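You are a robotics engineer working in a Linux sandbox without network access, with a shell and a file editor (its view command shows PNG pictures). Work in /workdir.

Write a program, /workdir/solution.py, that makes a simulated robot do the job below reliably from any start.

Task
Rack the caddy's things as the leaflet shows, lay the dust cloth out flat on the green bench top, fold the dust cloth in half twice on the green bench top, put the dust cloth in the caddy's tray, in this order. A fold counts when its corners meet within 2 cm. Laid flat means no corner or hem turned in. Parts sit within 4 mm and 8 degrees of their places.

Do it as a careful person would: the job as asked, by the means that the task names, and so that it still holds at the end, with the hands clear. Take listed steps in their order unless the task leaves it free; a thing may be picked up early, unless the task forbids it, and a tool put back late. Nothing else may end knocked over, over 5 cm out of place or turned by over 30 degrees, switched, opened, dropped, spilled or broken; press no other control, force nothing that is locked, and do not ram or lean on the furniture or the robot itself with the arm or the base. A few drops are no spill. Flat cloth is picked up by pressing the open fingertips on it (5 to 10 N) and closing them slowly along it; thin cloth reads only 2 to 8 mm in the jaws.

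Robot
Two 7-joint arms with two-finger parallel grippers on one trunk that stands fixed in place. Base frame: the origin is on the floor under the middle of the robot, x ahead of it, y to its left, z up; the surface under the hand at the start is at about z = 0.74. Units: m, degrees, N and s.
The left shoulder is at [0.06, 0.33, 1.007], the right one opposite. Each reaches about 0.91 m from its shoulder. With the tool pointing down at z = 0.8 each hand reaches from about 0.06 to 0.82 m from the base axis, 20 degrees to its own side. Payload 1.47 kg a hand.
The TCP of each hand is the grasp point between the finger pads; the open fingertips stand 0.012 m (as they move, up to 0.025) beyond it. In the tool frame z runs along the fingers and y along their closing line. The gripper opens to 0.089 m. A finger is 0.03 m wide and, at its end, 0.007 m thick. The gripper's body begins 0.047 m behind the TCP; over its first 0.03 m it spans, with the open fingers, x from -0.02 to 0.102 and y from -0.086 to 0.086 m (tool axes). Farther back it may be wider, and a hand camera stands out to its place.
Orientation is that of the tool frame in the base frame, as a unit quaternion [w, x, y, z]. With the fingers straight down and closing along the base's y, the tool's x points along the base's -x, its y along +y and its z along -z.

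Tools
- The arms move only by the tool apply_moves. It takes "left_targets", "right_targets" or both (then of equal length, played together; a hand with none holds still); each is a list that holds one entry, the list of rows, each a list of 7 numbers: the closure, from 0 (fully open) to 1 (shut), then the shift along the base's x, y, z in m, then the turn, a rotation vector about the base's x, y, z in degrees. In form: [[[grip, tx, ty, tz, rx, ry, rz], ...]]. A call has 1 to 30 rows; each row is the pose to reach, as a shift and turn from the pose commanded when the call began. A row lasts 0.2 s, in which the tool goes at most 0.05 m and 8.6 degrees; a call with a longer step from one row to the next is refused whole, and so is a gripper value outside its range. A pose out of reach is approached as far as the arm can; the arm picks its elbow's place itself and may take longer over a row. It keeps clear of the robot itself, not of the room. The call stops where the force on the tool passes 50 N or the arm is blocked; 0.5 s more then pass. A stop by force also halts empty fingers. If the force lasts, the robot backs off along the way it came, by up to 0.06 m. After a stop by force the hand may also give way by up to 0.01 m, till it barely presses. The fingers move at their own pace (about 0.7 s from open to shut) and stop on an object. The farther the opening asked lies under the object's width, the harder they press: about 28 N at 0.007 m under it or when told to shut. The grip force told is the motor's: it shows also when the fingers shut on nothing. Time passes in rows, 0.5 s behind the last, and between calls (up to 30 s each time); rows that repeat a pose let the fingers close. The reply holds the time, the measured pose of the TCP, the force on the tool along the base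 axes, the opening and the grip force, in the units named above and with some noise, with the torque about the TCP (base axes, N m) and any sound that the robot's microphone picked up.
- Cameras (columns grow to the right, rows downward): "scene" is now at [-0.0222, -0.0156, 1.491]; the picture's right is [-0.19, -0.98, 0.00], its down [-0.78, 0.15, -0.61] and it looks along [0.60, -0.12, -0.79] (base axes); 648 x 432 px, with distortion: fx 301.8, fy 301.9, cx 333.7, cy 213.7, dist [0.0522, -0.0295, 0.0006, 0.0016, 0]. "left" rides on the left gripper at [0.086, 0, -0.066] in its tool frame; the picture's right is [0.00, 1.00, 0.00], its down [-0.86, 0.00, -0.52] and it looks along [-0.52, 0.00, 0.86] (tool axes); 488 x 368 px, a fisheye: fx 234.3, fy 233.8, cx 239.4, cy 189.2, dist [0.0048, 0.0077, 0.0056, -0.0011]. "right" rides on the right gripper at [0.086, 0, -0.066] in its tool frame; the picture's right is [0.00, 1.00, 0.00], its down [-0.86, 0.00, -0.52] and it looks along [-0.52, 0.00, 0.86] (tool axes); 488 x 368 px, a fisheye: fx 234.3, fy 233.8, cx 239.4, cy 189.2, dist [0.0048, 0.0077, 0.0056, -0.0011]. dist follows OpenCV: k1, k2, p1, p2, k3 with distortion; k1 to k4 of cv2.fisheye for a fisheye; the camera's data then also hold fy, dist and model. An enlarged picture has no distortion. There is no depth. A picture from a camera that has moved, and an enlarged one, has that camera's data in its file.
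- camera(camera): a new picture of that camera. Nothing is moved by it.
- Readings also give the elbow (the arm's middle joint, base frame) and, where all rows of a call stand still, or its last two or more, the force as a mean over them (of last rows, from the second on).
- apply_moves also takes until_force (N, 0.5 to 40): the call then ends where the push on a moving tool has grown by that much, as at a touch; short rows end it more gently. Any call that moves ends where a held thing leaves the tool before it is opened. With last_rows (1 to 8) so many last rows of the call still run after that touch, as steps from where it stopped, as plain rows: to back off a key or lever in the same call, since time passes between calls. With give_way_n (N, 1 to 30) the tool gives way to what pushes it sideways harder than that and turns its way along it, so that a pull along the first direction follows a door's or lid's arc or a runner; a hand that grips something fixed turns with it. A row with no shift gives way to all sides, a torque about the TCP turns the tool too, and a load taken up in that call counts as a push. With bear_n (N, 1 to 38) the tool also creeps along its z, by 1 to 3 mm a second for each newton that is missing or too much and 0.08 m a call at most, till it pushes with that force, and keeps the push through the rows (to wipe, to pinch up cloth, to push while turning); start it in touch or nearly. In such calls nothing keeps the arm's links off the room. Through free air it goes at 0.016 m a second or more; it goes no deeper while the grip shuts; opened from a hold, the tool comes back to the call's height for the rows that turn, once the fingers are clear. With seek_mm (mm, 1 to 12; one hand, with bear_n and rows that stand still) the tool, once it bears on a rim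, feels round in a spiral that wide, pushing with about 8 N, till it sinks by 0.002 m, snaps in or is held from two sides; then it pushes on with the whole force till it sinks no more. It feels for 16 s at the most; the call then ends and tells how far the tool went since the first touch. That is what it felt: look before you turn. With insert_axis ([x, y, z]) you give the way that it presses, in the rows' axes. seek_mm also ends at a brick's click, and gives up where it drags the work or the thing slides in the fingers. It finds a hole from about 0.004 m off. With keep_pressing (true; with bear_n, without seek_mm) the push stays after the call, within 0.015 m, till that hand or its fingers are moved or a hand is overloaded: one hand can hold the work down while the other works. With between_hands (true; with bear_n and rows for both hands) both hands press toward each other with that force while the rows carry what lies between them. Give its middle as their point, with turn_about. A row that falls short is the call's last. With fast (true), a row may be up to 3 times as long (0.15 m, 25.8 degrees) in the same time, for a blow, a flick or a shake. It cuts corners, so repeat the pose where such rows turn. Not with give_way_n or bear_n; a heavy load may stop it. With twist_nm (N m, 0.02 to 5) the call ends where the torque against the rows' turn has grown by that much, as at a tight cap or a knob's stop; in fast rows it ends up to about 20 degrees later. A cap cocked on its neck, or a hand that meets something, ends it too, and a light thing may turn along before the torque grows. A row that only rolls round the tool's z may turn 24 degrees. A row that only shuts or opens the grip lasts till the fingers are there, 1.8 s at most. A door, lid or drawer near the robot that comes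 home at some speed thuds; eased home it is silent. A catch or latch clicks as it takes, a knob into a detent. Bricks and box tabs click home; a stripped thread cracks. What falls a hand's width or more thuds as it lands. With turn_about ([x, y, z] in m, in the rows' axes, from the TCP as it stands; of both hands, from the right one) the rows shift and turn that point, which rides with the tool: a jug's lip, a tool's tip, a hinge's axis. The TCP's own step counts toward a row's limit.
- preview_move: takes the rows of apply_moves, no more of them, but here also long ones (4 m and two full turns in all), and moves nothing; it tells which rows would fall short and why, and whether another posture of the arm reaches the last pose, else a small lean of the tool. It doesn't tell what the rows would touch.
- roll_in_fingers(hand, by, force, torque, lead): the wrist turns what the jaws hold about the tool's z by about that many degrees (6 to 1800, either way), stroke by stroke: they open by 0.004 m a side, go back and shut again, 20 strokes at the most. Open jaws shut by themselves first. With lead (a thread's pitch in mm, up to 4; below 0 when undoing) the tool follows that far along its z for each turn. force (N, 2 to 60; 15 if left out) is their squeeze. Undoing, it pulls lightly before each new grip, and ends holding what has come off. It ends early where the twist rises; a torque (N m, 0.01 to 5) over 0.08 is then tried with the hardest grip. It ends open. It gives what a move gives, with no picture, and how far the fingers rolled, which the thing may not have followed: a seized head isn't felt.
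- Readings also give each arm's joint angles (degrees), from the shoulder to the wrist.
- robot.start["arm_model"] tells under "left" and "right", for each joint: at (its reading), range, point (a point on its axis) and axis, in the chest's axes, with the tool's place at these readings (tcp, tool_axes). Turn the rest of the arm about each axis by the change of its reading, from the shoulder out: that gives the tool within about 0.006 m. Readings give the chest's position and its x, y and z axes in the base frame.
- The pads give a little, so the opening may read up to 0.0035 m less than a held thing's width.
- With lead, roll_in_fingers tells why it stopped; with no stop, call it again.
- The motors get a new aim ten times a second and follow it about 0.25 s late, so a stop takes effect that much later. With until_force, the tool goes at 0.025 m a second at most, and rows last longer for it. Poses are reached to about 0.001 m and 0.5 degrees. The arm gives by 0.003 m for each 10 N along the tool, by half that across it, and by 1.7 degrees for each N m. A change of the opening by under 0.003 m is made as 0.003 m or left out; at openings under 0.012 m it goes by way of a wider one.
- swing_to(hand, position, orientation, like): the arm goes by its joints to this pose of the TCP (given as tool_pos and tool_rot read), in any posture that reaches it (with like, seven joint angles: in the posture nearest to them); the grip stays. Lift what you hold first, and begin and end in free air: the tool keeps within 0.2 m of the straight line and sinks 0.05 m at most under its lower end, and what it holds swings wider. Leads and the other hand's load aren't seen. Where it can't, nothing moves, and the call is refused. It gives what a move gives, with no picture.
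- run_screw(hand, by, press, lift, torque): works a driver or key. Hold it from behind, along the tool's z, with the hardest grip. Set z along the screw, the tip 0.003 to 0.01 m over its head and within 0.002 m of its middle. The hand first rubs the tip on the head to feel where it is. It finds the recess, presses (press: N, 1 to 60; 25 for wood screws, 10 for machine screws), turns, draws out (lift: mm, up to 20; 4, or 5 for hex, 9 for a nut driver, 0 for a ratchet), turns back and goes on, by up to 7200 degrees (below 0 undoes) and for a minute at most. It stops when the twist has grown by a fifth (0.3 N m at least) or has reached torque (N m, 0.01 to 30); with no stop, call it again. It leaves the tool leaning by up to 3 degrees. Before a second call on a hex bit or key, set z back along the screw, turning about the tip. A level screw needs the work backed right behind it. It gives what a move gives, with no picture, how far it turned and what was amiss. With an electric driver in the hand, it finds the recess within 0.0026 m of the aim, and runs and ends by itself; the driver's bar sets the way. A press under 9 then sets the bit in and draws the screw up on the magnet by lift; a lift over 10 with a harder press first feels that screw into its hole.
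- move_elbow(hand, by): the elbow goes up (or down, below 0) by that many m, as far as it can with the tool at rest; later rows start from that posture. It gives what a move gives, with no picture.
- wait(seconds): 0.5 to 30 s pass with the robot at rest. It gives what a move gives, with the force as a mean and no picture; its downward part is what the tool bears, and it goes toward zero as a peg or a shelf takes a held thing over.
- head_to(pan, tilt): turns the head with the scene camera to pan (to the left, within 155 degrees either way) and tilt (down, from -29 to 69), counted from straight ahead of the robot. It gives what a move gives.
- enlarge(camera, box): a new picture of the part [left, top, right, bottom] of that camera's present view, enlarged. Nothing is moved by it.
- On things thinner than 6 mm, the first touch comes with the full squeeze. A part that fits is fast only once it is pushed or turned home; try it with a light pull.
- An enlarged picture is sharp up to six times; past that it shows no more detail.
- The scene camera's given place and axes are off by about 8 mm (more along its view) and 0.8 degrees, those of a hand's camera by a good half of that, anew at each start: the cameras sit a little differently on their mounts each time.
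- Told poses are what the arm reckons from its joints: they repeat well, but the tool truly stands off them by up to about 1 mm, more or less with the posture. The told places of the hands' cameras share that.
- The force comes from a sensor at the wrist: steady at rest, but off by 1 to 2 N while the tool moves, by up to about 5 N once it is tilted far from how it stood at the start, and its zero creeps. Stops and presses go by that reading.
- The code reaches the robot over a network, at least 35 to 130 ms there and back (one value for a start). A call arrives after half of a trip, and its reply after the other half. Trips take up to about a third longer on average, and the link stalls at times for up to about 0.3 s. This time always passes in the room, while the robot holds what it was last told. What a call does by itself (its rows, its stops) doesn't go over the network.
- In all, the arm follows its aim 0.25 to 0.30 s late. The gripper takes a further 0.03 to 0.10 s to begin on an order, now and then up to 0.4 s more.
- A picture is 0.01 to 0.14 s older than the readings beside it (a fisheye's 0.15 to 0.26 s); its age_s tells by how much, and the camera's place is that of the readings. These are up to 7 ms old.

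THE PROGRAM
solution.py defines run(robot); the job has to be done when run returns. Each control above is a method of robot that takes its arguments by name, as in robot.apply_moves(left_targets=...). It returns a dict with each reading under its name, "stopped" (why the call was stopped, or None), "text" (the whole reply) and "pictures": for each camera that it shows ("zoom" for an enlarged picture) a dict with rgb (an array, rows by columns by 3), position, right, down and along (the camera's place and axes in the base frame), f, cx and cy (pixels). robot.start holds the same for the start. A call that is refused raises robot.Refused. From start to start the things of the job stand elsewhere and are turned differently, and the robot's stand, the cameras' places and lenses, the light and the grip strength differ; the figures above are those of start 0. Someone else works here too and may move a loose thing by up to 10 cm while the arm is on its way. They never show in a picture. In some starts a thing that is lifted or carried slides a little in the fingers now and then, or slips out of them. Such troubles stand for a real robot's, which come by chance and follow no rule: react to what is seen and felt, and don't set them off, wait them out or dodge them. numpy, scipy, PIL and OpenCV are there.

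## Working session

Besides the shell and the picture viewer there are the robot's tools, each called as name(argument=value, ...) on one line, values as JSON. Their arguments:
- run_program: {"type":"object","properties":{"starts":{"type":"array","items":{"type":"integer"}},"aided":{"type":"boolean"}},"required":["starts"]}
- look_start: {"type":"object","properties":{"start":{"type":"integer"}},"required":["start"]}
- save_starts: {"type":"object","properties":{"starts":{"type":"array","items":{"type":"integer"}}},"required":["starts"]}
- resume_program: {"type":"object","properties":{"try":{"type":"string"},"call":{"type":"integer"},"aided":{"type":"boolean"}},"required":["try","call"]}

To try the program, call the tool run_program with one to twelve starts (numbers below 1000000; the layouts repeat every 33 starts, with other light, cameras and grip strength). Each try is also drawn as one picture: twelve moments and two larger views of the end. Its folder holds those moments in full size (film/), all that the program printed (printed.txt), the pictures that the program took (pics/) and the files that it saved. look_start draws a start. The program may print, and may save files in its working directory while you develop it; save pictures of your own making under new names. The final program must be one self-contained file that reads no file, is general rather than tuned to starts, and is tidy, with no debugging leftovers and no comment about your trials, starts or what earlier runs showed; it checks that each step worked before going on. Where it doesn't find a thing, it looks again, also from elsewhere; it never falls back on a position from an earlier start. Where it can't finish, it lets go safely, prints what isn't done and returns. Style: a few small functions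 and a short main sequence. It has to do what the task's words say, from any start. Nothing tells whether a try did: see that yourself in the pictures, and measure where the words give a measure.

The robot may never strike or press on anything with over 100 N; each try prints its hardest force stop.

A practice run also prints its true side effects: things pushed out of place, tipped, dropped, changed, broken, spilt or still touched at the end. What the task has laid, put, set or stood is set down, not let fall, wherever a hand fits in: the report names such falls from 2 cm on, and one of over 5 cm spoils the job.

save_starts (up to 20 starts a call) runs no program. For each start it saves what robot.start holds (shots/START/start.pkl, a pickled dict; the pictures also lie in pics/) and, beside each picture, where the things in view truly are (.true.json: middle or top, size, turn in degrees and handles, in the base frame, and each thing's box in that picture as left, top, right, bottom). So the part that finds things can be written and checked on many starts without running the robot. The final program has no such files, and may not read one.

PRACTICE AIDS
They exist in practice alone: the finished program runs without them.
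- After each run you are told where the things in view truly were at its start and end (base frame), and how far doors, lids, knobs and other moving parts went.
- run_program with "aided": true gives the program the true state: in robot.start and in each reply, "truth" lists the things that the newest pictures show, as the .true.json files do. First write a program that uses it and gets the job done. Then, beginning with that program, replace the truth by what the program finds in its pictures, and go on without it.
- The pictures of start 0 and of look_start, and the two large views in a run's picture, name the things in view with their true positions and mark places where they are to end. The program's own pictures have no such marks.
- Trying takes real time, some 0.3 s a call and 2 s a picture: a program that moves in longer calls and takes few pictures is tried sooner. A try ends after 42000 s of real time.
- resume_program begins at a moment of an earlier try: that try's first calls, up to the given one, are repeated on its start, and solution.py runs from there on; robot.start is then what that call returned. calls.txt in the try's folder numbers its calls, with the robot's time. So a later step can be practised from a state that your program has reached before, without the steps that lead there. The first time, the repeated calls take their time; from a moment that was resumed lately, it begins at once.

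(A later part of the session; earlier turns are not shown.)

run_program(starts=[397,398,400,402,404,406,407,409,410,411,413,415], aided=true)

```text
start 397: the program ran to its end; ended at 476 s after 234 calls; force stops 0; side effects: none; picture: runs/035_start397/film.png
truly, at the start (base frame, m): blue tester pot middle [0.573, -0.278, 0.774], turned -121.0 degrees; green tester pot middle [0.699, -0.352, 0.774], turned -121.0 degrees; red tester pot middle [0.625, -0.478, 0.774], turned -121.0 degrees; roller sleeve middle [0.562, -0.441, 0.796], turned 149.0 degrees; roller sleeve middle [0.499, -0.403, 0.796], turned 149.0 degrees; yellow edging tape middle [0.634, -0.398, 0.758], turned 149.0 degrees; purple edging tape middle [0.565, -0.357, 0.758], turned 149.0 degrees; sanding sponge middle [0.636, -0.315, 0.783], turned 59.0 degrees; dust cloth middle [0.593, 0.341, 0.757], its own corners [[0.716, 0.437, 0.745], [0.506, 0.453, 0.745], [0.458, 0.255, 0.755], [0.684, 0.23, 0.745]], 42% lying open; green bench top top [0.721, 0.03, 0.74], turned -90.0 degrees; caddy's tray top [0.599, -0.378, 0.746], turned 149.0 degrees; cloth tray middle [0.593, 0.339, 0.748], turned -96.0 degrees; paint caddy middle [0.57, -0.427, 0.775], turned 149.0 degrees
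truly, at the end (base frame, m): blue tester pot middle [0.585, -0.54, 0.774], turned -30.0 degrees; green tester pot middle [0.525, -0.503, 0.774], turned -41.0 degrees; red tester pot middle [0.463, -0.467, 0.774], turned -77.0 degrees; roller sleeve middle [0.419, -0.507, 0.816], turned 149.0 degrees; roller sleeve middle [0.573, -0.598, 0.816], turned 149.0 degrees; yellow edging tape middle [0.526, -0.57, 0.778], turned 123.0 degrees; purple edging tape middle [0.527, -0.57, 0.802], turned 145.0 degrees; sanding sponge middle [0.47, -0.538, 0.783], turned -30.0 degrees; dust cloth middle [0.602, -0.369, 0.755], its own corners [[0.566, -0.266, 0.747], [0.563, -0.277, 0.749], [0.566, -0.269, 0.749], [0.573, -0.267, 0.751]], 24% lying open; green bench top top [0.721, 0.03, 0.74], turned -90.0 degrees; caddy's tray top [0.599, -0.378, 0.746], turned 149.0 degrees

start 398: the program ran to its end; ended at 532 s after 281 calls; force stops 0; side effects: none; picture: runs/035_start398/film.png
truly, at the start (base frame, m): blue tester pot middle [0.77, -0.356, 0.774], turned 174.0 degrees; green tester pot middle [0.755, -0.501, 0.774], turned 174.0 degrees; red tester pot middle [0.61, -0.487, 0.774], turned 174.0 degrees; roller sleeve middle [0.617, -0.414, 0.796], turned 84.0 degrees; roller sleeve middle [0.625, -0.342, 0.796], turned 84.0 degrees; yellow edging tape middle [0.686, -0.461, 0.758], turned 84.0 degrees; purple edging tape middle [0.694, -0.382, 0.758], turned 84.0 degrees; sanding sponge middle [0.763, -0.429, 0.783], turned -6.0 degrees; dust cloth middle [0.575, 0.127, 0.757], its own corners [[0.709, 0.208, 0.745], [0.502, 0.249, 0.745], [0.431, 0.059, 0.755], [0.652, 0.006, 0.745]], 43% lying open; green bench top top [0.721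, -0.12, 0.74], turned -90.0 degrees; caddy's tray top [0.69, -0.421, 0.746], turned 84.0 degrees; cloth tray middle [0.575, 0.125, 0.748], turned -103.0 degrees; paint caddy middle [0.633, -0.416, 0.775], turned 84.0 degrees
truly, at the end (base frame, m): blue tester pot middle [0.534, -0.485, 0.774], turned -85.0 degrees; green tester pot middle [0.538, -0.413, 0.774], turned -51.0 degrees; red tester pot middle [0.542, -0.342, 0.774], turned -132.0 degrees; roller sleeve middle [0.488, -0.32, 0.816], turned 91.0 degrees; roller sleeve middle [0.479, -0.5, 0.816], turned 88.0 degrees; yellow edging tape middle [0.481, -0.447, 0.778], turned 59.0 degrees; purple edging tape middle [0.481, -0.447, 0.802], turned 71.0 degrees; sanding sponge middle [0.483, -0.381, 0.783], turned 87.0 degrees; dust cloth middle [0.701, -0.419, 0.754], its own corners [[0.774, -0.34, 0.747], [0.76, -0.34, 0.749], [0.767, -0.336, 0.749], [0.772, -0.341, 0.751]], 25% lying open; green bench top top [0.721, -0.12, 0.74], turned -90.0 degrees; caddy's tray top [0.686, -0.42, 0.746], turned 87.0 degrees

start 400: the program ran to its end; ended at 545 s after 269 calls; force stops 0; side effects: none; picture: runs/035_start400/film.png
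truly, at the start (base frame, m): blue tester pot middle [0.593, -0.114, 0.774], turned -105.0 degrees; green tester pot middle [0.734, -0.152, 0.774], turned -105.0 degrees; red tester pot middle [0.695, -0.293, 0.774], turned -105.0 degrees; roller sleeve middle [0.625, -0.274, 0.796], turned 165.0 degrees; roller sleeve middle [0.554, -0.255, 0.796], turned 165.0 degrees; yellow edging tape middle [0.683, -0.214, 0.758], turned 165.0 degrees; purple edging tape middle [0.605, -0.193, 0.758], turned 165.0 degrees; sanding sponge middle [0.663, -0.133, 0.783], turned 75.0 degrees; dust cloth middle [0.607, 0.275, 0.757], its own corners [[0.651, 0.425, 0.745], [0.471, 0.315, 0.745], [0.547, 0.126, 0.755], [0.746, 0.238, 0.745]], 43% lying open; green bench top top [0.721, -0.02, 0.74], turned -90.0 degrees; caddy's tray top [0.644, -0.204, 0.746], turned 165.0 degrees; cloth tray middle [0.608, 0.273, 0.748], turned -60.0 degrees; paint caddy middle [0.629, -0.259, 0.775], turned 165.0 degrees
truly, at the end (base frame, m): blue tester pot middle [0.681, -0.369, 0.774], turned -19.0 degrees; green tester pot middle [0.613, -0.352, 0.774], turned -27.0 degrees; red tester pot middle [0.544, -0.334, 0.774], turned -57.0 degrees; roller sleeve middle [0.512, -0.383, 0.816], turned 165.0 degrees; roller sleeve middle [0.685, -0.428, 0.816], turned 164.0 degrees; yellow edging tape middle [0.633, -0.416, 0.778], turned 142.0 degrees; purple edging tape middle [0.632, -0.416, 0.802], turned 161.0 degrees; sanding sponge middle [0.571, -0.4, 0.783], turned 166.0 degrees; dust cloth middle [0.645, -0.192, 0.756], its own corners [[0.576, -0.11, 0.747], [0.576, -0.12, 0.75], [0.579, -0.111, 0.75], [0.582, -0.105, 0.75]], 25% lying open; green bench top top [0.721, -0.02,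 0.74], turned -90.0 degrees; caddy's tray top [0.649, -0.209, 0.746], turned 166.0 degrees

start 402: the program ran to its end; ended at 519 s after 270 calls; force stops 0; side effects: none; picture: runs/035_start402/film.png
truly, at the start (base frame, m): blue tester pot middle [0.44, -0.435, 0.774], turned -36.0 degrees; green tester pot middle [0.525, -0.317, 0.774], turned -36.0 degrees; red tester pot middle [0.644, -0.402, 0.774], turned -36.0 degrees; roller sleeve middle [0.601, -0.461, 0.796], turned -126.0 degrees; roller sleeve middle [0.559, -0.52, 0.796], turned -126.0 degrees; yellow edging tape middle [0.565, -0.386, 0.758], turned -126.0 degrees; purple edging tape middle [0.518, -0.451, 0.758], turned -126.0 degrees; sanding sponge middle [0.483, -0.376, 0.783], turned 144.0 degrees; dust cloth middle [0.55, 0.362, 0.757], its own corners [[0.678, 0.452, 0.745], [0.469, 0.479, 0.745], [0.412, 0.283, 0.755], [0.636, 0.247, 0.745]], 43% lying open; green bench top top [0.671, -0.02, 0.74], turned -90.0 degrees; caddy's tray top [0.542, -0.419, 0.746], turned -126.0 degrees; paint caddy middle [0.588, -0.452, 0.775], turned -126.0 degrees
truly, at the end (base frame, m): blue tester pot middle [0.701, -0.445, 0.774], turned 55.0 degrees; green tester pot middle [0.659, -0.505, 0.774], turned -136.0 degrees; red tester pot middle [0.617, -0.564, 0.774], turned 164.0 degrees; roller sleeve middle [0.652, -0.611, 0.816], turned -125.0 degrees; roller sleeve middle [0.757, -0.464, 0.816], turned -124.0 degrees; yellow edging tape middle [0.726, -0.508, 0.778], turned -152.0 degrees; purple edging tape middle [0.726, -0.508, 0.802], turned -131.0 degrees; sanding sponge middle [0.688, -0.562, 0.783], turned 54.0 degrees; dust cloth middle [0.546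, -0.413, 0.751], its own corners [[0.526, -0.302, 0.747], [0.518, -0.311, 0.749], [0.518, -0.31, 0.75], [0.523, -0.308, 0.752]], 26% lying open; green bench top top [0.671, -0.02, 0.74], turned -90.0 degrees; caddy's tray top [0.54, -0.418, 0.746], turned -126.0 degrees

start 404: the program ran to its end; ended at 500 s after 261 calls; force stops 0; side effects: none; picture: runs/035_start404/film.png
truly, at the start (base frame, m): blue tester pot middle [0.546, -0.115, 0.774], turned -100.0 degrees; green tester pot middle [0.69, -0.14, 0.774], turned -100.0 degrees; red tester pot middle [0.665, -0.284, 0.774], turned -100.0 degrees; roller sleeve middle [0.593, -0.272, 0.796], turned 170.0 degrees; roller sleeve middle [0.521, -0.259, 0.796], turned 170.0 degrees; yellow edging tape middle [0.645, -0.206, 0.758], turned 170.0 degrees; purple edging tape middle [0.566, -0.193, 0.758], turned 170.0 degrees; sanding sponge middle [0.618, -0.128, 0.783], turned 80.0 degrees; dust cloth middle [0.656, 0.343, 0.757], its own corners [[0.741, 0.474, 0.745], [0.537, 0.421, 0.745], [0.556, 0.218, 0.755], [0.778, 0.268, 0.745]], 42% lying open; green bench top top [0.771, -0.02, 0.74], turned -90.0 degrees; caddy's tray top [0.606, -0.2, 0.746], turned 170.0 degrees; paint caddy middle [0.596, -0.256, 0.775], turned 170.0 degrees; cloth tray middle [0.656, 0.341, 0.748], turned -77.0 degrees
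truly, at the end (base frame, m): blue tester pot middle [0.654, -0.362, 0.774], turned -10.0 degrees; green tester pot middle [0.585, -0.35, 0.774], turned -25.0 degrees; red tester pot middle [0.514, -0.339, 0.774], turned -51.0 degrees; roller sleeve middle [0.487, -0.39, 0.816], turned 172.0 degrees; roller sleeve middle [0.664, -0.42, 0.816], turned 169.0 degrees; yellow edging tape middle [0.61, -0.412, 0.778], turned 145.0 degrees; purple edging tape middle [0.609, -0.412, 0.802], turned 167.0 degrees; sanding sponge middle [0.547, -0.402, 0.783], turned -9.0 degrees; dust cloth middle [0.608, -0.187, 0.755], its own corners [[0.532, -0.117, 0.747], [0.533, -0.123, 0.749], [0.536, -0.116, 0.749], [0.544, -0.111, 0.752]], 24% lying open; green bench top top [0.771, -0.02, 0.74], turned -90.0 degrees; caddy's tray top [0.608, -0.204, 0.746], turned 171.0 degrees

start 406: the program ran to its end; ended at 487 s after 249 calls; force stops 0; side effects: none; picture: runs/035_start406/film.png
truly, at the start (base frame, m): blue tester pot middle [0.452, -0.516, 0.774], turned -1.0 degrees; green tester pot middle [0.454, -0.37, 0.774], turned -1.0 degrees; red tester pot middle [0.6, -0.372, 0.774], turned -1.0 degrees; roller sleeve middle [0.599, -0.445, 0.796], turned -91.0 degrees; roller sleeve middle [0.598, -0.518, 0.796], turned -91.0 degrees; yellow edging tape middle [0.527, -0.404, 0.758], turned -91.0 degrees; purple edging tape middle [0.526, -0.484, 0.758], turned -91.0 degrees; sanding sponge middle [0.453, -0.443, 0.783], turned 179.0 degrees; dust cloth middle [0.587, 0.28, 0.757], its own corners [[0.711, 0.376, 0.745], [0.501, 0.393, 0.745], [0.452, 0.195, 0.755], [0.678, 0.169, 0.745]], 42% lying open; green bench top top [0.721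, -0.02, 0.74], turned -90.0 degrees; caddy's tray top [0.526, -0.444, 0.746], turned -91.0 degrees; paint caddy middle [0.583, -0.445, 0.775], turned -91.0 degrees; cloth tray middle [0.587, 0.278, 0.748], turned -96.0 degrees; leaflet middle [0.862, -0.042, 0.873], turned -93.0 degrees
truly, at the end (base frame, m): blue tester pot middle [0.676, -0.376, 0.774], turned -83.0 degrees; green tester pot middle [0.673, -0.448, 0.774], turned -84.0 degrees; red tester pot middle [0.67, -0.52, 0.774], turned -23.0 degrees; roller sleeve middle [0.731, -0.359, 0.816], turned -94.0 degrees; roller sleeve middle [0.727, -0.54, 0.816], turned -93.0 degrees; yellow edging tape middle [0.73, -0.414, 0.778], turned -44.0 degrees; purple edging tape middle [0.73, -0.414, 0.802], turned -73.0 degrees; sanding sponge middle [0.729, -0.481, 0.783], turned -92.0 degrees; dust cloth middle [0.525, -0.425, 0.752], its own corners [[0.444, -0.355, 0.747], [0.444, -0.362, 0.749], [0.442, -0.355, 0.749], [0.451, -0.349, 0.752]], 26% lying open; green bench top top [0.721, -0.02, 0.74], turned -90.0 degrees; caddy's tray top [0.526, -0.444, 0.746], turned -92.0 degrees

start 407: the program ran to its end; ended at 554 s after 272 calls; force stops 0; side effects: none; picture: runs/035_start407/film.png
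truly, at the start (base frame, m): blue tester pot middle [0.413, -0.173, 0.774], turned -38.0 degrees; green tester pot middle [0.502, -0.058, 0.774], turned -38.0 degrees; red tester pot middle [0.617, -0.147, 0.774], turned -38.0 degrees; roller sleeve middle [0.573, -0.205, 0.796], turned -128.0 degrees; roller sleeve middle [0.528, -0.262, 0.796], turned -128.0 degrees; yellow edging tape middle [0.539, -0.128, 0.758], turned -128.0 degrees; purple edging tape middle [0.49, -0.192, 0.758], turned -128.0 degrees; sanding sponge middle [0.457, -0.116, 0.783], turned 142.0 degrees; dust cloth middle [0.618, 0.216, 0.757], its own corners [[0.719, 0.336, 0.745], [0.51, 0.308, 0.745], [0.504, 0.105, 0.755], [0.731, 0.127, 0.745]], 42% lying open; green bench top top [0.671, -0.02, 0.74], turned -90.0 degrees; caddy's tray top [0.515, -0.16, 0.746], turned -128.0 degrees; paint caddy middle [0.56, -0.195, 0.775], turned -128.0 degrees; cloth tray middle [0.619, 0.214, 0.748], turned -84.0 degrees
truly, at the end (base frame, m): blue tester pot middle [0.681, -0.206, 0.774], turned 50.0 degrees; green tester pot middle [0.636, -0.261, 0.774], turned 44.0 degrees; red tester pot middle [0.59, -0.318, 0.774], turned -3.0 degrees; roller sleeve middle [0.622, -0.366, 0.816], turned -131.0 degrees; roller sleeve middle [0.735, -0.226, 0.816], turned -124.0 degrees; yellow edging tape middle [0.701, -0.269, 0.778], turned -153.0 degrees; purple edging tape middle [0.701, -0.268, 0.802], turned -129.0 degrees; sanding sponge middle [0.659, -0.319, 0.783], turned 51.0 degrees; dust cloth middle [0.523, -0.156, 0.754], its own corners [[0.489, -0.051, 0.747], [0.483, -0.062, 0.749], [0.498, -0.045, 0.747], [0.505, -0.056, 0.752]], 26% lying open; green bench top top [0.671, -0.02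, 0.74], turned -90.0 degrees; caddy's tray top [0.521, -0.168, 0.746], turned -129.0 degrees

start 409: the program ran to its end; ended at 604 s after 301 calls; force stops 0; side effects: none; picture: runs/035_start409/film.png
truly, at the start (base frame, m): blue tester pot middle [0.576, -0.315, 0.774], turned -71.0 degrees; green tester pot middle [0.714, -0.267, 0.774], turned -71.0 degrees; red tester pot middle [0.762, -0.405, 0.774], turned -71.0 degrees; roller sleeve middle [0.693, -0.429, 0.796], turned -161.0 degrees; roller sleeve middle [0.624, -0.453, 0.796], turned -161.0 degrees; yellow edging tape middle [0.707, -0.347, 0.758], turned -161.0 degrees; purple edging tape middle [0.631, -0.373, 0.758], turned -161.0 degrees; sanding sponge middle [0.645, -0.291, 0.783], turned 109.0 degrees; dust cloth middle [0.717, 0.252, 0.757], its own corners [[0.839, 0.35, 0.745], [0.629, 0.364, 0.745], [0.583, 0.165, 0.755], [0.81, 0.142, 0.745]], 43% lying open; green bench top top [0.821, -0.02, 0.74], turned -90.0 degrees; caddy's tray top [0.669, -0.36, 0.746], turned -161.0 degrees; cloth tray middle [0.717, 0.25, 0.748], turned -95.0 degrees
truly, at the end (base frame, m): blue tester pot middle [0.792, -0.476, 0.774], turned 14.0 degrees; green tester pot middle [0.724, -0.502, 0.774], turned 4.0 degrees; red tester pot middle [0.657, -0.525, 0.774], turned -31.0 degrees; roller sleeve middle [0.829, -0.522, 0.816], turned -165.0 degrees; roller sleeve middle [0.66, -0.583, 0.816], turned -160.0 degrees; yellow edging tape middle [0.778, -0.542, 0.778], turned 169.0 degrees; purple edging tape middle [0.778, -0.541, 0.802], turned -169.0 degrees; sanding sponge middle [0.716, -0.565, 0.783], turned 20.0 degrees; dust cloth middle [0.687, -0.36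, 0.754], its own corners [[0.716, -0.253, 0.747], [0.709, -0.258, 0.749], [0.73, -0.26, 0.747], [0.728, -0.264, 0.753]], 24% lying open; green bench top top [0.821, -0.02, 0.74], turned -90.0 degrees; caddy's tray top [0.674, -0.362, 0.746], turned -160.0 degrees

start 410: the program ran to its end; ended at 466 s after 228 calls; force stops 0; side effects: none; picture: runs/035_start410/film.png
truly, at the start (base frame, m): blue tester pot middle [0.634, -0.597, 0.774], turned 94.0 degrees; green tester pot middle [0.488, -0.607, 0.774], turned 94.0 degrees; red tester pot middle [0.478, -0.462, 0.774], turned 94.0 degrees; roller sleeve middle [0.551, -0.457, 0.796], turned 4.0 degrees; roller sleeve middle [0.624, -0.452, 0.796], turned 4.0 degrees; yellow edging tape middle [0.516, -0.532, 0.758], turned 4.0 degrees; purple edging tape middle [0.596, -0.527, 0.758], turned 4.0 degrees; sanding sponge middle [0.561, -0.602, 0.783], turned -86.0 degrees; dust cloth middle [0.44, 0.289, 0.757], its own corners [[0.544, 0.405, 0.745], [0.335, 0.383, 0.745], [0.323, 0.18, 0.755], [0.55, 0.196, 0.745]], 43% lying open; green bench top top [0.571, 0.03, 0.74], turned -90.0 degrees; caddy's tray top [0.556, -0.53, 0.746], turned 4.0 degrees; leaflet middle [0.72, 0.08, 0.873], turned -94.0 degrees; cloth tray middle [0.441, 0.286, 0.748], turned -85.0 degrees
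truly, at the end (base frame, m): blue tester pot middle [0.475, -0.389, 0.774], turned 3.0 degrees; green tester pot middle [0.547, -0.384, 0.774], turned 12.0 degrees; red tester pot middle [0.618, -0.379, 0.774], turned 69.0 degrees; roller sleeve middle [0.453, -0.333, 0.816], turned 3.0 degrees; roller sleeve middle [0.632, -0.321, 0.816], turned 2.0 degrees; yellow edging tape middle [0.505, -0.329, 0.778], turned 53.0 degrees; purple edging tape middle [0.506, -0.33, 0.802], turned 23.0 degrees; sanding sponge middle [0.572, -0.326, 0.783], turned 4.0 degrees; dust cloth middle [0.562, -0.52, 0.753], its own corners [[0.477, -0.449, 0.747], [0.475, -0.46, 0.749], [0.475, -0.437, 0.747], [0.478, -0.451, 0.754]], 27% lying open; green bench top top [0.571, 0.03, 0.74], turned -90.0 degrees; caddy's tray top [0.556, -0.53, 0.746], turned 4.0 degrees

start 411: the program ran to its end; ended at 509 s after 261 calls; force stops 0; side effects: none; picture: runs/035_start411/film.png
truly, at the start (base frame, m): blue tester pot middle [0.752, -0.393, 0.774], turned -179.0 degrees; green tester pot middle [0.754, -0.539, 0.774], turned -179.0 degrees; red tester pot middle [0.608, -0.541, 0.774], turned -179.0 degrees; roller sleeve middle [0.607, -0.468, 0.796], turned 91.0 degrees; roller sleeve middle [0.606, -0.395, 0.796], turned 91.0 degrees; yellow edging tape middle [0.681, -0.507, 0.758], turned 91.0 degrees; purple edging tape middle [0.679, -0.427, 0.758], turned 91.0 degrees; sanding sponge middle [0.753, -0.466, 0.783], turned 1.0 degrees; dust cloth middle [0.623, 0.201, 0.757], its own corners [[0.721, 0.322, 0.745], [0.513, 0.29, 0.745], [0.511, 0.086, 0.755], [0.737, 0.114, 0.745]], 43% lying open; green bench top top [0.771, -0.12, 0.74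], turned -90.0 degrees; caddy's tray top [0.68, -0.467, 0.746], turned 91.0 degrees; paint caddy middle [0.623, -0.468, 0.775], turned 91.0 degrees; cloth tray middle [0.623, 0.198, 0.748], turned -82.0 degrees
truly, at the end (base frame, m): blue tester pot middle [0.526, -0.536, 0.774], turned -95.0 degrees; green tester pot middle [0.528, -0.466, 0.774], turned -102.0 degrees; red tester pot middle [0.53, -0.395, 0.774], turned -132.0 degrees; roller sleeve middle [0.475, -0.375, 0.816], turned 87.0 degrees; roller sleeve middle [0.47, -0.554, 0.816], turned 85.0 degrees; yellow edging tape middle [0.47, -0.5, 0.778], turned 66.0 degrees; purple edging tape middle [0.47, -0.5, 0.802], turned 80.0 degrees; sanding sponge middle [0.474, -0.435, 0.783], turned -92.0 degrees; dust cloth middle [0.702, -0.452, 0.755], its own corners [[0.765, -0.366, 0.747], [0.752, -0.368, 0.75], [0.768, -0.376, 0.748], [0.77, -0.38, 0.751]], 23% lying open; green bench top top [0.771, -0.12, 0.74], turned -90.0 degrees; caddy's tray top [0.676, -0.469, 0.746], turned 89.0 degrees

start 413: the program ran to its end; ended at 677 s after 330 calls; force stops 0; side effects: none; picture: runs/035_start413/film.png
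truly, at the start (base frame, m): blue tester pot middle [0.702, -0.507, 0.774], turned 85.0 degrees; green tester pot middle [0.557, -0.494, 0.774], turned 85.0 degrees; red tester pot middle [0.57, -0.348, 0.774], turned 85.0 degrees; roller sleeve middle [0.643, -0.355, 0.796], turned -5.0 degrees; roller sleeve middle [0.715, -0.361, 0.796], turned -5.0 degrees; yellow edging tape middle [0.596, -0.424, 0.758], turned -5.0 degrees; purple edging tape middle [0.676, -0.431, 0.758], turned -5.0 degrees; sanding sponge middle [0.63, -0.5, 0.783], turned -95.0 degrees; dust cloth middle [0.727, 0.344, 0.757], its own corners [[0.842, 0.449, 0.745], [0.631, 0.448, 0.745], [0.6, 0.247, 0.755], [0.827, 0.24, 0.745]], 43% lying open; green bench top top [0.821, -0.02, 0.74], turned -90.0 degrees; caddy's tray top [0.636, -0.428, 0.746], turned -5.0 degrees; paint caddy middle [0.641, -0.371, 0.775], turned -5.0 degrees; cloth tray middle [0.727, 0.341, 0.748], turned -91.0 degrees
truly, at the end (base frame, m): blue tester pot middle [0.578, -0.28, 0.774], turned -7.0 degrees; green tester pot middle [0.65, -0.287, 0.774], turned 84.0 degrees; red tester pot middle [0.721, -0.293, 0.774], turned 86.0 degrees; roller sleeve middle [0.565, -0.222, 0.816], turned -6.0 degrees; roller sleeve middle [0.744, -0.238, 0.816], turned -4.0 degrees; yellow edging tape middle [0.619, -0.227, 0.778], turned 39.0 degrees; purple edging tape middle [0.62, -0.227, 0.802], turned 11.0 degrees; sanding sponge middle [0.683, -0.233, 0.783], turned -6.0 degrees; dust cloth middle [0.634, -0.425, 0.753], its own corners [[0.561, -0.342, 0.747], [0.561, -0.351, 0.749], [0.561, -0.348, 0.751], [0.574, -0.343, 0.753]], 24% lying open; green bench top top [0.821, -0.02, 0.74], turned -90.0 degrees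; caddy's tray top [0.636, -0.432, 0.746], turned -5.0 degrees

start 415: the program ran to its end; ended at 455 s after 234 calls; force stops 0; side effects: none; picture: runs/035_start415/film.png
truly, at the start (base frame, m): blue tester pot middle [0.523, -0.328, 0.774], turned -118.0 degrees; green tester pot middle [0.652, -0.396, 0.774], turned -118.0 degrees; red tester pot middle [0.584, -0.525, 0.774], turned -118.0 degrees; roller sleeve middle [0.52, -0.491, 0.796], turned 152.0 degrees; roller sleeve middle [0.455, -0.457, 0.796], turned 152.0 degrees; yellow edging tape middle [0.589, -0.445, 0.758], turned 152.0 degrees; purple edging tape middle [0.518, -0.408, 0.758], turned 152.0 degrees; sanding sponge middle [0.588, -0.362, 0.783], turned 62.0 degrees; dust cloth middle [0.611, 0.32, 0.757], its own corners [[0.735, 0.415, 0.745], [0.525, 0.434, 0.745], [0.475, 0.236, 0.755], [0.701, 0.208, 0.745]], 43% lying open; green bench top top [0.771, -0.02, 0.74], turned -90.0 degrees; caddy's tray top [0.554, -0.427, 0.746], turned 152.0 degrees; paint caddy middle [0.527, -0.477, 0.775], turned 152.0 degrees
truly, at the end (base frame, m): blue tester pot middle [0.548, -0.588, 0.774], turned -19.0 degrees; green tester pot middle [0.485, -0.555, 0.774], turned -36.0 degrees; red tester pot middle [0.422, -0.521, 0.774], turned -71.0 degrees; roller sleeve middle [0.379, -0.565, 0.816], turned 155.0 degrees; roller sleeve middle [0.539, -0.648, 0.816], turned 155.0 degrees; yellow edging tape middle [0.49, -0.622, 0.778], turned 123.0 degrees; purple edging tape middle [0.491, -0.623, 0.802], turned 144.0 degrees; sanding sponge middle [0.432, -0.591, 0.783], turned -28.0 degrees; dust cloth middle [0.563, -0.417, 0.755], its own corners [[0.528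, -0.321, 0.747], [0.523, -0.33, 0.75], [0.514, -0.325, 0.751], [0.525, -0.319, 0.752]], 25% lying open; green bench top top [0.771, -0.02, 0.74], turned -90.0 degrees; caddy's tray top [0.554, -0.426, 0.746], turned 152.0 degrees
```

```bash
cd /workdir; dev/py st8.py 035; grep -H HOVERFIT runs/035_*/log.txt | cut -c6-; dev/py br.py 035 | grep == | cut -c1-200
```

```text
035/397 0 S 1,10 2,3 F -1,2 : 1,9 -3,5 5,5 =11 | I -83,68 : -3,11 -1,8 5,6 =15 z [1 3 3 5] H15
035/398 0 S 3,12 1,3 F -2,3 : 3,12 -5,4 9,4 =16 | I -83,68 : -1,15 -4,7 5,6 =15 z [1 3 4 5] H14
035/400 0 S 0,10 0,3 F -5,1 : 0,10 1,4 7,8 =15 | I -88,70 : -4,9 0,8 2,7 =15 z [1 4 3 4] H16
035/402 0 S 3,11 3,4 F -3,7 : 3,11 -3,0 9,4 =13 | I -82,75 : 1,11 -1,0 4,4 =12 z [1 3 4 6] H12
035/404 0 S 1,7 3,0 F -3,0 : 1,7 1,1 9,7 =14 | I -85,69 : -3,5 2,7 7,6 =16 z [1 3 3 6] H17
035/406 0 S 2,8 5,1 F -4,2 : 3,8 -3,0 11,6 =14 | I -85,79 : 0,7 -2,8 9,5 =15 z [1 3 3 5] H15
035/407 0 S 3,11 3,5 F -8,-5 : 1,11 5,16 11,-2 =21 | I -87,59 : -2,12 2,23 11,-4 =23 z [1 3 1 6] H23
035/409 0 S 0,9 0,1 F -1,-3 : 0,9 7,9 3,2 =15 | I -85,69 : -2,8 8,17 4,-2 =20 z [1 3 1 8] H22
035/410 0 S 3,9 1,3 F -4,-1 : 4,10 -4,2 11,-1 =12 | I -76,75 : 3,11 2,23 2,-14 =23 z [1 3 1 8] H23
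035/411 0 S 5,10 2,5 F -6,-4 : 4,11 3,10 7,3 =17 | I -102,73 : -4,12 6,15 4,2 =20 z [1 4 2 5] H21
035/413 0 S 3,9 2,1 F -2,1 : 2,10 -4,-2 11,6 =16 | I -83,73 : 1,9 0,4 13,5 =16 z [1 3 5 7] H16
035/415 0 S 3,9 -1,3 F -2,3 : 3,10 -11,2 6,5 =16 | I -72,70 : 0,11 -11,0 7,11 =16 z [1 4 5 6] H16
0 F 12 [ 2.1  9.8 -1.3  4.2  8.2  3.9 14.9] [1.4 1.3 4.7 4.9 2.6 2.9 2.6]
0 I 12 [-1.2 10.1  0.1 10.   6.1  2.7 17.2] [2.1 2.5 4.6 7.5 3.3 6.3 3.4]
035_start397/log.txt:HOVERFIT [-0.4 -1.1 -0.1] 0.49
035_start398/log.txt:HOVERFIT [-1.2 -0.5 -0.2] 0.62
035_start400/log.txt:HOVERFIT [ 1.   0.6 -0.1] 0.53
035_start402/log.txt:HOVERFIT [0.6 1.  0.2] 0.71
035_start404/log.txt:HOVERFIT [-0.5 -1.2 -0.3] 0.55
035_start406/log.txt:HOVERFIT [-0.2 -0.6 -0.2] 0.65
035_start407/log.txt:HOVERFIT [-0.7  0.6  0. ] 0.68
035_start409/log.txt:HOVERFIT [-0.7  0.5  0. ] 0.68
035_start410/log.txt:HOVERFIT [-1.5  0.3 -0.1] 0.76
035_start411/log.txt:HOVERFIT [-0.   0.6 -0.2] 0.59
035_start413/log.txt:HOVERFIT [-0.1  0.9  0. ] 0.82
035_start415/log.txt:HOVERFIT [-0.9 -1.  -0. ] 0.4
== 397(1) 0 take8 lay d81 d12 
== 398(2) 0 take9 ~ !LOST t=222.1 r:[0.516, -0.4086, 0.8344] [-14.0, 0.0, 0.0] F[0.2, 0.0,  lay d84 d11 
== 400(4) 0 take8 lay d81 d12 
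== 402(6) 0 take8 lay d84 d11 
== 404(8) 0 take8 lay d79 d12 
== 406(10) 0 take8 lay d79 d11 
== 407(11) 0 take8 lay d76 d12 
== 409(13) 0 take8 lay d77 d12 d11 
== 410(14) 0 take8 lay d80 d11 
== 411(15) 0 take8 lay d80 d12 
== 413(17) 0 take8 lay d101 d37 d12 
== 415(19) 0 take8 nudged lay d80 d12 
```

```bash
cd /workdir; cat dev/cu.py dev/st8.py; dev/py cu.py 035 407 409 410 411 397 404; dev/py st8.py 032,033,034 | cut -c1-130
```

```text
"""cu.py RUN starts: close-ups of the packet on the bench and in the tray"""
import cv2,numpy as np,glob,sys,json
a=[];b=[]
for s in sys.argv[2].split(','):
    P=[p for p in sorted(glob.glob(f'/workdir/runs/{sys.argv[1]}_start{s}/pics/*_zoom.png')) if json.load(open(p[:-3]+'json'))['f']>550 and cv2.imread(p).shape[1]<600]
    for r,p in zip((a,b),P[-2:]): r.append(cv2.putText(cv2.resize(cv2.imread(p),(320,320),interpolation=cv2.INTER_AREA),s,(4,22),0,.8,(255,255,255),2))
cv2.imwrite('/tmp/a.png',np.vstack([np.hstack(a),np.hstack(b)]))
"""st8.py RUNS: corner offsets (c0,c2,c3 from c1) on the bench, at the edge and in the tray, in the packet's frame"""
import sys,glob,re,json,numpy as np
def load(runs):
    R=[]
    for run in runs:
      for d in sorted(glob.glob(f'/workdir/runs/{run}_start*'),key=lambda d:(open(d+'/log.txt').readline(),d)):
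        L=open(d+'/log.txt').read().split('\n')
        if 'FOLD2' not in L: continue
        g=lambda l:np.array(json.loads(re.search(r'true (\[\[.*?\]\])',l)[1]),float)
        last=lambda tag:g([l for l in L[:L.index(tag)] if ' true [[' in l][-1]) if tag in L else None
        r=dict(s=run+'/'+d.split('start')[1],v=L[0][8:],F=last('FOLD2'),P=last('PUSHED'))
        b=[k for k,l in enumerate(L) if l.startswith('strip')][0]; r['S']=g([l for l in L[b:] if ' true [[' in l][0])
        for tag in('INTRAY','HOME'):
            l=[l for l in L if l.startswith(tag)]
            if l and any(x.startswith('INTRAY') for x in L):
                C=g(l[0])
                for k in range(4):
                    if C[1,0]<0<C[1,1]: break
                    C=np.c_[-C[:,1],C[:,0],C[:,2]]
                r[tag[0]]=C
        R.append(r)
    return R
sp=lambda C:max(np.linalg.norm(a-b) for a in C for b in C)
f=lambda v:'%d,%d'%tuple(np.round(v[:2]))
rel=lambda C:f'{f(C[0]-C[1])} {f(C[2]-C[1])} {f(C[3]-C[2])} ={sp(C):.0f}'
if __name__=='__main__':
    R=load(sys.argv[1].split(','))
    for r in R: print(r['s'],r['v'],'S',f(r['S'][0]-r['S'][1]),f(r['S'][3]-r['S'][2]),'F',f(r['F'][1]-r['S'][1]),':',rel(r['F']),*(['| I',f(r['I'][1]),':',rel(r['I']),'z',r['I'][:,2].astype(int),'H%.0f'%sp(r['H'])] if 'H' in r else []))
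    for v in sorted({r['v'] for r in R}):
      for k in 'FPIH':
        A=np.array([np.r_[(C[0]-C[1])[:2],(C[2]-C[1])[:2],(C[3]-C[2])[:2],sp(C)] for r in R if r['v']==v and (C:=r.get(k)) is not None])
        if len(A) and k in 'FI': print(v,k,len(A),A.mean(0).round(1),A.std(0).round(1))
032/201 0 S 3,10 1,5 F -5,1 : 3,10 0,1 8,4 =14 | I -77,76 : 0,12 1,5 4,-1 =12 z [1 3 3 8] H12
032/209 0 S 3,9 3,5 F -2,1 : 3,9 -1,1 8,5 =12 | I -78,75 : 2,9 2,9 2,-2 =9 z [1 2 3 7] H10
032/210 0 S 3,8 5,3 F -1,1 : 3,8 1,7 9,1 =13 | I -89,76 : -5,6 7,14 8,1 =22 z [1 3 3 5] H22
032/212 0 S 2,9 1,2 F -1,0 : 2,9 -7,-3 12,2 =15 | I -48,67 : 8,-15 -14,26 2,-5 =47 z [1 1 1 7] H47
032/214 0 S 2,7 0,2 F -3,2 : 2,8 -3,-4 7,7 =16 | I -103,75 : -2,8 2,3 6,6 =13 z [1 3 4 7] H13
032/217 0 S 4,10 1,3 F -3,4 : 4,10 -1,-3 7,5 =16 | I -79,71 : 0,11 0,3 8,5 =12 z [1 3 4 7] H12
032/218 0 S 0,10 1,3 F -5,0 : 1,9 0,10 7,-4 =10 | I -76,67 : -3,9 1,12 5,-4 =12 z [1 4 1 6] H13
032/221 0 S 2,10 2,5 F -3,2 : 2,10 2,1 7,2 =13 | I -95,76 : 1,7 5,11 4,0 =14 z [10 17 18 18] H12
032/224 0 S 3,9 -2,1 F -1,5 : 3,8 1,-8 8,8 =18 | I -91,79 : -2,4 3,2 9,8 =16 z [1 3 4 6] H16
032/227 0 S 1,8 1,0 F -2,3 : 1,7 3,-4 8,6 =15 | I -95,78 : -6,4 6,4 8,6 =22 z [1 3 4 8] H21
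032/230 0 S 3,9 3,4 F -10,-4 : 2,9 -1,6 12,1 =14 | I -80,67 : -3,10 1,18 9,-7 =18 z [1 3 1 7] H17
032/60 0 S 3,8 -1,1 F -2,3 : 3,8 2,-4 4,5 =14 | I -77,76 : 0,8 4,5 1,4 =11 z [1 3 3 7] H10
033/231 0 S 0,12 0,5 F -2,3 : 0,12 -6,-1 10,5 =16 | I -80,70 : -2,11 -2,4 8,6 =13 z [1 3 4 8] H12
033/232 0 S 2,7 1,0 F -3,2 : 2,8 1,-2 10,7 =15 | I -88,77 : -2,5 1,2 7,5 =12 z [1 3 4 8] H12
033/233 0 S 0,7 3,1 F -4,1 : 1,7 -5,5 11,2 =11 | I -83,74 : 0,9 -3,11 7,-3 =11 z [ 1  3  3 10] H12
033/237 0 S 4,11 1,5 F -6,8 : 3,10 -4,-9 7,0 =20 | I -87,70 : 2,14 -1,-11 4,4 =25 z [1 3 5 6] H25
033/245 0 S 3,12 1,3 F -1,1 : 4,12 1,2 8,5 =13 | I -82,75 : 3,13 4,12 6,3 =18 z [1 3 3 5] H18
033/246 0 S 3,8 0,1 F 1,7 : 3,8 0,-9 5,6 =18 | I -110,69 : -2,11 5,-4 4,6 =17 z [8 7 9 9] H17
033/248 0 S 0,10 -3,3 F -3,5 : 2,10 -8,1 4,7 =14 | I -76,75 : 0,10 -5,0 2,7 =12 z [1 3 4 6] H12
033/253 0 S 3,10 -1,3 F -4,1 : 3,10 -3,-3 7,7 =16 | I -84,69 : 0,11 -1,3 3,5 =11 z [1 3 4 9] H11
033/255 0 S 1,12 0,4 F -5,8 : 2,12 0,-3 4,5 =16 | I -86,68 : -2,14 0,-3 1,4 =17 z [1 3 4 8] H16
033/259 0 S 1,8 1,2 F 1,4 : 1,8 -3,-1 7,1 =10 | I -83,72 : -2,7 -1,1 7,0 =12 z [1 3 5 7] H12
033/278 0 S 4,11 -1,3 F -4,3 : 4,10 -2,-2 9,4 =15 | I -80,75 : 5,10 4,9 11,2 =20 z [ 8 20 24 25] H20
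033/311 0 S 2,8 -1,2 F 0,0 : 2,8 -2,-1 6,6 =15 | I -84,68 : 0,8 -2,4 2,7 =11 z [1 3 3 6] H11
034/264 B S 3,10 4,6 F -2,2 : 3,9 -2,9 5,-5 =10 | I -81,69 : -1,11 -1,12 2,-7 =12 z [1 3 3 7] H11
034/269 B S 4,10 2,6 F -4,-1 : 4,10 4,10 10,0 =17 | I -86,63 : 0,11 5,23 7,-11 =24 z [1 2 1 8] H22
034/273 B S 1,10 1,4 F 0,6 : 1,10 -3,1 9,5 =12 | I -81,72 : -2,9 0,7 10,6 =16 z [3 7 6 7] H18
034/280 B S 3,11 1,5 F -2,5 : 3,11 -4,0 8,5 =15 | I -87,74 : -1,12 -2,6 4,4 =12 z [ 1  3  3 10] H12
034/285 B S 1,11 0,1 F 0,5 : 1,11 4,4 5,7 =15 | I -87,66 : -3,12 4,13 -1,5 =18 z [1 4 5 6] H18
034/291 B S 1,9 2,3 F -1,11 : 2,8 -3,-5 10,5 =15 | I -86,73 : 0,10 1,0 7,4 =11 z [1 3 4 6] H11
034/267 H S 2,11 1,4 F -1,5 : 2,11 -1,4 9,0 =11 | I -81,68 : 1,13 0,6 8,-4 =15 z [1 4 4 8] H14
034/271 H S 2,9 2,1 F 0,5 : 3,9 0,4 9,6 =14 | I -82,70 : 0,7 1,8 7,7 =17 z [1 4 4 6] H18
034/276 H S 4,9 1,4 F -3,3 : 5,9 -5,-2 7,0 =15 | I -82,74 : 3,6 -3,4 5,-5 =9 z [1 3 4 6] H9
034/282 H S 3,8 1,4 F -3,3 : 3,8 -6,1 10,4 =12 | I -80,67 : 0,9 -4,3 8,10 =14 z [1 3 4 4] H14
034/289 H S 6,10 4,0 F -2,3 : 6,10 -4,-1 13,7 =18 | I -85,80 : 5,8 0,4 14,9 =19 z [1 2 2 5] H19
034/294 H S 3,9 2,3 F -2,3 : 3,8 -3,3 7,7 =12 | I -89,68 : -1,9 0,9 1,7 =16 z [1 3 2 3] H16
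0 F 24 [ 2.3  9.2 -1.5 -1.   7.7  4.  14.5] [1.  1.4 2.9 4.6 2.2 2.8 2.3]
0 I 24 [-0.4  8.2  0.7  5.8  5.3  2.4 16.2] [3.  5.6 4.2 7.5 2.8 4.1 7.6]
B F 6 [ 2.3  9.8 -0.7  3.2  7.8  2.8 14. ] [1.1 1.1 3.3 5.2 2.1 4.1 2.6]
B I 6 [-1.2 10.8  1.2 10.2  4.8  0.2 15.7] [1.1 1.1 2.5 7.2 3.6 6.6 4.4]
H F 6 [ 3.7  9.2 -3.2  1.5  9.2  4.  13.7] [1.4 1.1 2.1 2.4 2.  3.  2.4]
H I 6 [ 1.3  8.7 -1.   5.7  7.2  4.  14.9] [2.1 2.2 1.8 2.2 3.9 6.1 3.3]
```

View /tmp/a.png

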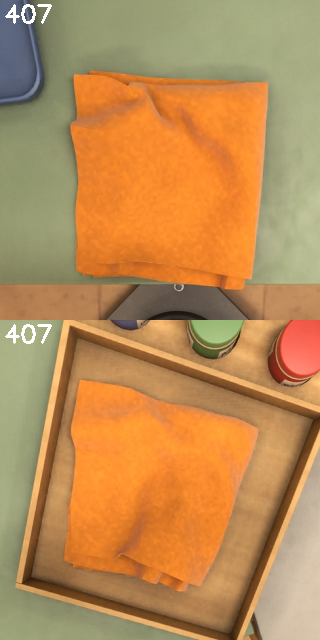

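```bash
cd /workdir; cat > dev/st9.py <<'EOF'
import sys,glob,re,json,numpy as np
g=lambda l:np.array(json.loads(re.search(r'true (\[\[.*?\]\])',l)[1]),float)
A=[]
for run in sys.argv[1].split(','):
  for d in sorted(glob.glob(f'/workdir/runs/{run}_start*')):
    L=open(d+'/log.txt').read().split('\n')
    if 'FOLD2' not in L: continue
    y=float([l for l in L if l.startswith('zone')][0].split()[2])*1000
    last=lambda tag:g([l for l in L[:L.index(tag)] if ' true [[' in l][-1])-[0,y,0]
    b=[k for k,l in enumerate(L) if l.startswith('strip')][0]; S=g([l for l in L[b:] if ' true [[' in l][0])-[0,y,0]
    A.append([last('FLAT'),S,last('FOLD2'),last('PUSHED')])
A=np.array(A); np.set_printoptions(suppress=True,precision=1,linewidth=200)
for k,n in enumerate(['FLAT','S','F','P']): print(n,A[:,k].mean(0).round(1).tolist(),'\n   sd',A[:,k].std(0).round(1).tolist())
EOF
dev/py st9.py 035; dev/py st9.py 033,034; grep -A40 "^FLAT" runs/035_start410/log.txt | cut -c1-190
```

```text
FLAT [[349.2, 170.8, 1.0], [7.3, 161.2, 1.0], [8.8, -173.6, 1.0], [349.6, -168.0, 1.1]] 
   sd [[1.8, 2.2, 0.0], [2.3, 4.4, 0.0], [1.6, 4.2, 0.0], [1.5, 2.3, 0.3]]
S [[14.6, 190.9, 1.0], [12.3, 181.3, 2.8], [-27.6, -151.1, -2.7], [-25.8, -148.4, -4.8]] 
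   sd [[2.3, 1.5, 0.0], [1.8, 1.4, 0.4], [2.0, 1.9, 1.3], [2.2, 1.9, 1.7]]
F [[11.0, 191.7, 1.0], [8.9, 181.8, 2.8], [7.6, 186.1, 6.0], [15.8, 190.0, 7.0]] 
   sd [[3.5, 3.5, 0.0], [3.1, 3.3, 0.4], [4.5, 2.8, 3.7], [4.2, 2.4, 1.9]]
P [[-20.2, 189.0, -1.6], [-22.0, 179.1, 0.8], [-23.4, 185.8, 2.8], [-16.0, 189.8, 5.6]] 
   sd [[4.8, 3.5, 2.7], [4.5, 3.2, 1.6], [3.0, 4.4, 3.2], [2.5, 1.9, 2.0]]
FLAT [[347.7, 170.2, 1.0], [5.8, 159.6, 1.0], [9.0, -175.1, 1.1], [349.7, -168.1, 1.4]] 
   sd [[3.3, 1.1, 0.0], [3.2, 3.4, 0.0], [2.4, 3.3, 0.3], [1.8, 1.3, 0.8]]
S [[14.2, 191.5, 1.0], [11.9, 181.8, 2.8], [-28.0, -150.7, -2.5], [-27.1, -147.7, -5.8]] 
   sd [[2.8, 1.9, 0.0], [2.0, 2.1, 0.4], [2.2, 1.9, 2.2], [1.9, 2.3, 1.8]]
F [[12.4, 195.2, 1.0], [9.8, 185.7, 2.8], [7.5, 185.9, 6.7], [15.5, 189.9, 7.8]] 
   sd [[2.9, 3.3, 0.0], [2.6, 3.4, 0.4], [4.0, 3.6, 2.9], [4.1, 2.9, 1.4]]
P [[-19.4, 193.4, -1.9], [-21.6, 183.7, -0.1], [-24.2, 185.0, 3.5], [-17.2, 189.4, 6.7]] 
   sd [[3.6, 3.5, 2.9], [4.0, 3.4, 2.4], [3.4, 4.6, 2.5], [3.4, 3.3, 1.8]]
FLAT
pinched t=339.0 l:[0.4248, 0.0946, 0.7672] [-90.0, 0.0, -0.0] F[-0.6, -0.4, 0.1] T[0.05, -0.08, 0.01] w0.0023 g20.9 r:[0.4248, -0.1987, 0.7672] [90.0, -0.0, 0.0] F[-0.4, 0.5, 0.1] T[-0.06, -
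strip [ 0.0653 -0.0413 -8.9912] size [163. 330.] corners [ 16. 142.] [ -41. -230.]
  peek true [[16, 143, 1], [13, 134, 2], [-30, -198, -4], [-29, -195, -10]] top 0.768 open 0.51 spread 344
hem t=369.5 l:[0.2491, -0.181, 0.7509] [90.0, 29.0, -0.0] F[0.6, 0.1, 2.4] T[-0.01, -0.29, -0.05] w0.0027 g21.1 
seen t 396.2 c [82. 53.] size [169. 158.] yaw -6.8 area 0.233 dent 182
   true [[13, 143, 1], [9, 133, 3], [5, 135, 5], [16, 134, 8]] top 0.767 open 0.26 spread 11
FOLD2
survey t 400.6 racked 8 loose 0 [ 0.5562 -0.5302  3.7458]
  cerr [ 0.2 -0.2] -0.3 items bl(-71,146) gr(1,146) pu(-36,203) re(72,146) ro(-89,204) ro(90,203) sa(30,202) ye(-37,204)
seen t 405.4 c [82. 53.] size [169. 159.] yaw -6.8 area 0.233 dent 181
   true [[13, 143, 1], [9, 133, 3], [5, 135, 5], [16, 134, 8]] top 0.767 open 0.26 spread 11
seen t 418.9 c [54. 57.] size [170. 165.] yaw -3.8 area 0.241 dent 175
   true [[-22, 140, -5], [-26, 130, -2], [-26, 144, -5], [-20, 136, 11]] top 0.766 open 0.27 spread 14
PUSHED
hem t=430.0 r:[0.2479, 0.1096, 0.7504] [90.0, 28.0, 0.0] F[1.2, -0.6, 5.3] T[0.07, -0.11, 0.04] w0.0057 g21.3 
HOVERFIT [-1.5  0.3 -0.1] 0.76
INTRAY t 460.1 true [[-73, 86, 1], [-76, 75, 3], [-74, 98, 1], [-72, 84, 8]] top 0.776 open 0.27 spread 23
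HOME t 465.5 true [[-73, 86, 1], [-76, 75, 3], [-74, 98, 1], [-72, 84, 8]] top 0.776 open 0.27 spread 23
```

```bash
cd /workdir; dev/py cu.py 035 407,409,410,411,397; grep "K \|^INTRAY" runs/034_start269/log.txt | cut -c1-150
```

```text
  K strip true [[15, 160, 1], [11, 150, 2], [-27, -185, -2], [-25, -179, -4]] top 0.769 open 0.5 spread 348
  K grip true [[14, 160, 1], [10, 150, 2], [-24, -183, 27], [-21, -177, 22]] top 0.769 open 0.5 spread 345
  K s0.25 true [[15, 160, 1], [11, 150, 2], [0, -89, 129], [2, -89, 124]] top 0.869 open 0.39 spread 249
  K s0.5 true [[15, 160, 1], [11, 150, 2], [13, -14, 152], [15, -15, 147]] top 0.892 open 0.3 spread 175
  K s0.75 true [[15, 160, 1], [11, 150, 2], [17, 78, 117], [20, 77, 114]] top 0.857 open 0.27 spread 83
  K s0.9 true [[15, 160, 1], [11, 150, 2], [23, 126, 73], [27, 125, 70]] top 0.813 open 0.25 spread 37
  K s1 true [[12, 159, 1], [8, 149, 3], [27, 154, 40], [31, 154, 37]] top 0.78 open 0.25 spread 24
  K crease true [[11, 159, 1], [7, 149, 3], [26, 155, 40], [30, 154, 37]] top 0.78 open 0.26 spread 24
  K free true [[11, 159, 1], [7, 149, 3], [11, 159, 3], [21, 159, 5]] top 0.765 open 0.26 spread 17
  K pushed true [[-21, 158, -2], [-24, 148, -2], [-18, 168, -2], [-12, 161, 5]] top 0.765 open 0.27 spread 21
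  K grip2 true [[-17, 157, 18], [-20, 147, 21], [-15, 171, 16], [-11, 161, 17]] top 0.764 open 0.26 spread 25
  K lifted true [[48, 96, 371], [48, 86, 375], [49, 110, 369], [52, 100, 366]] top 1.115 open 0.11 spread 24
K laid t 487.9 true [[56, -75, 33], [57, -64, 37], [57, -87, 30], [52, -75, 27]] top 0.785 open 0.24 spread 24
INTRAY t 495.3 true [[86, -74, 1], [86, -63, 2], [81, -86, 1], [74, -75, 8]] top 0.776 open 0.26 spread 23
```

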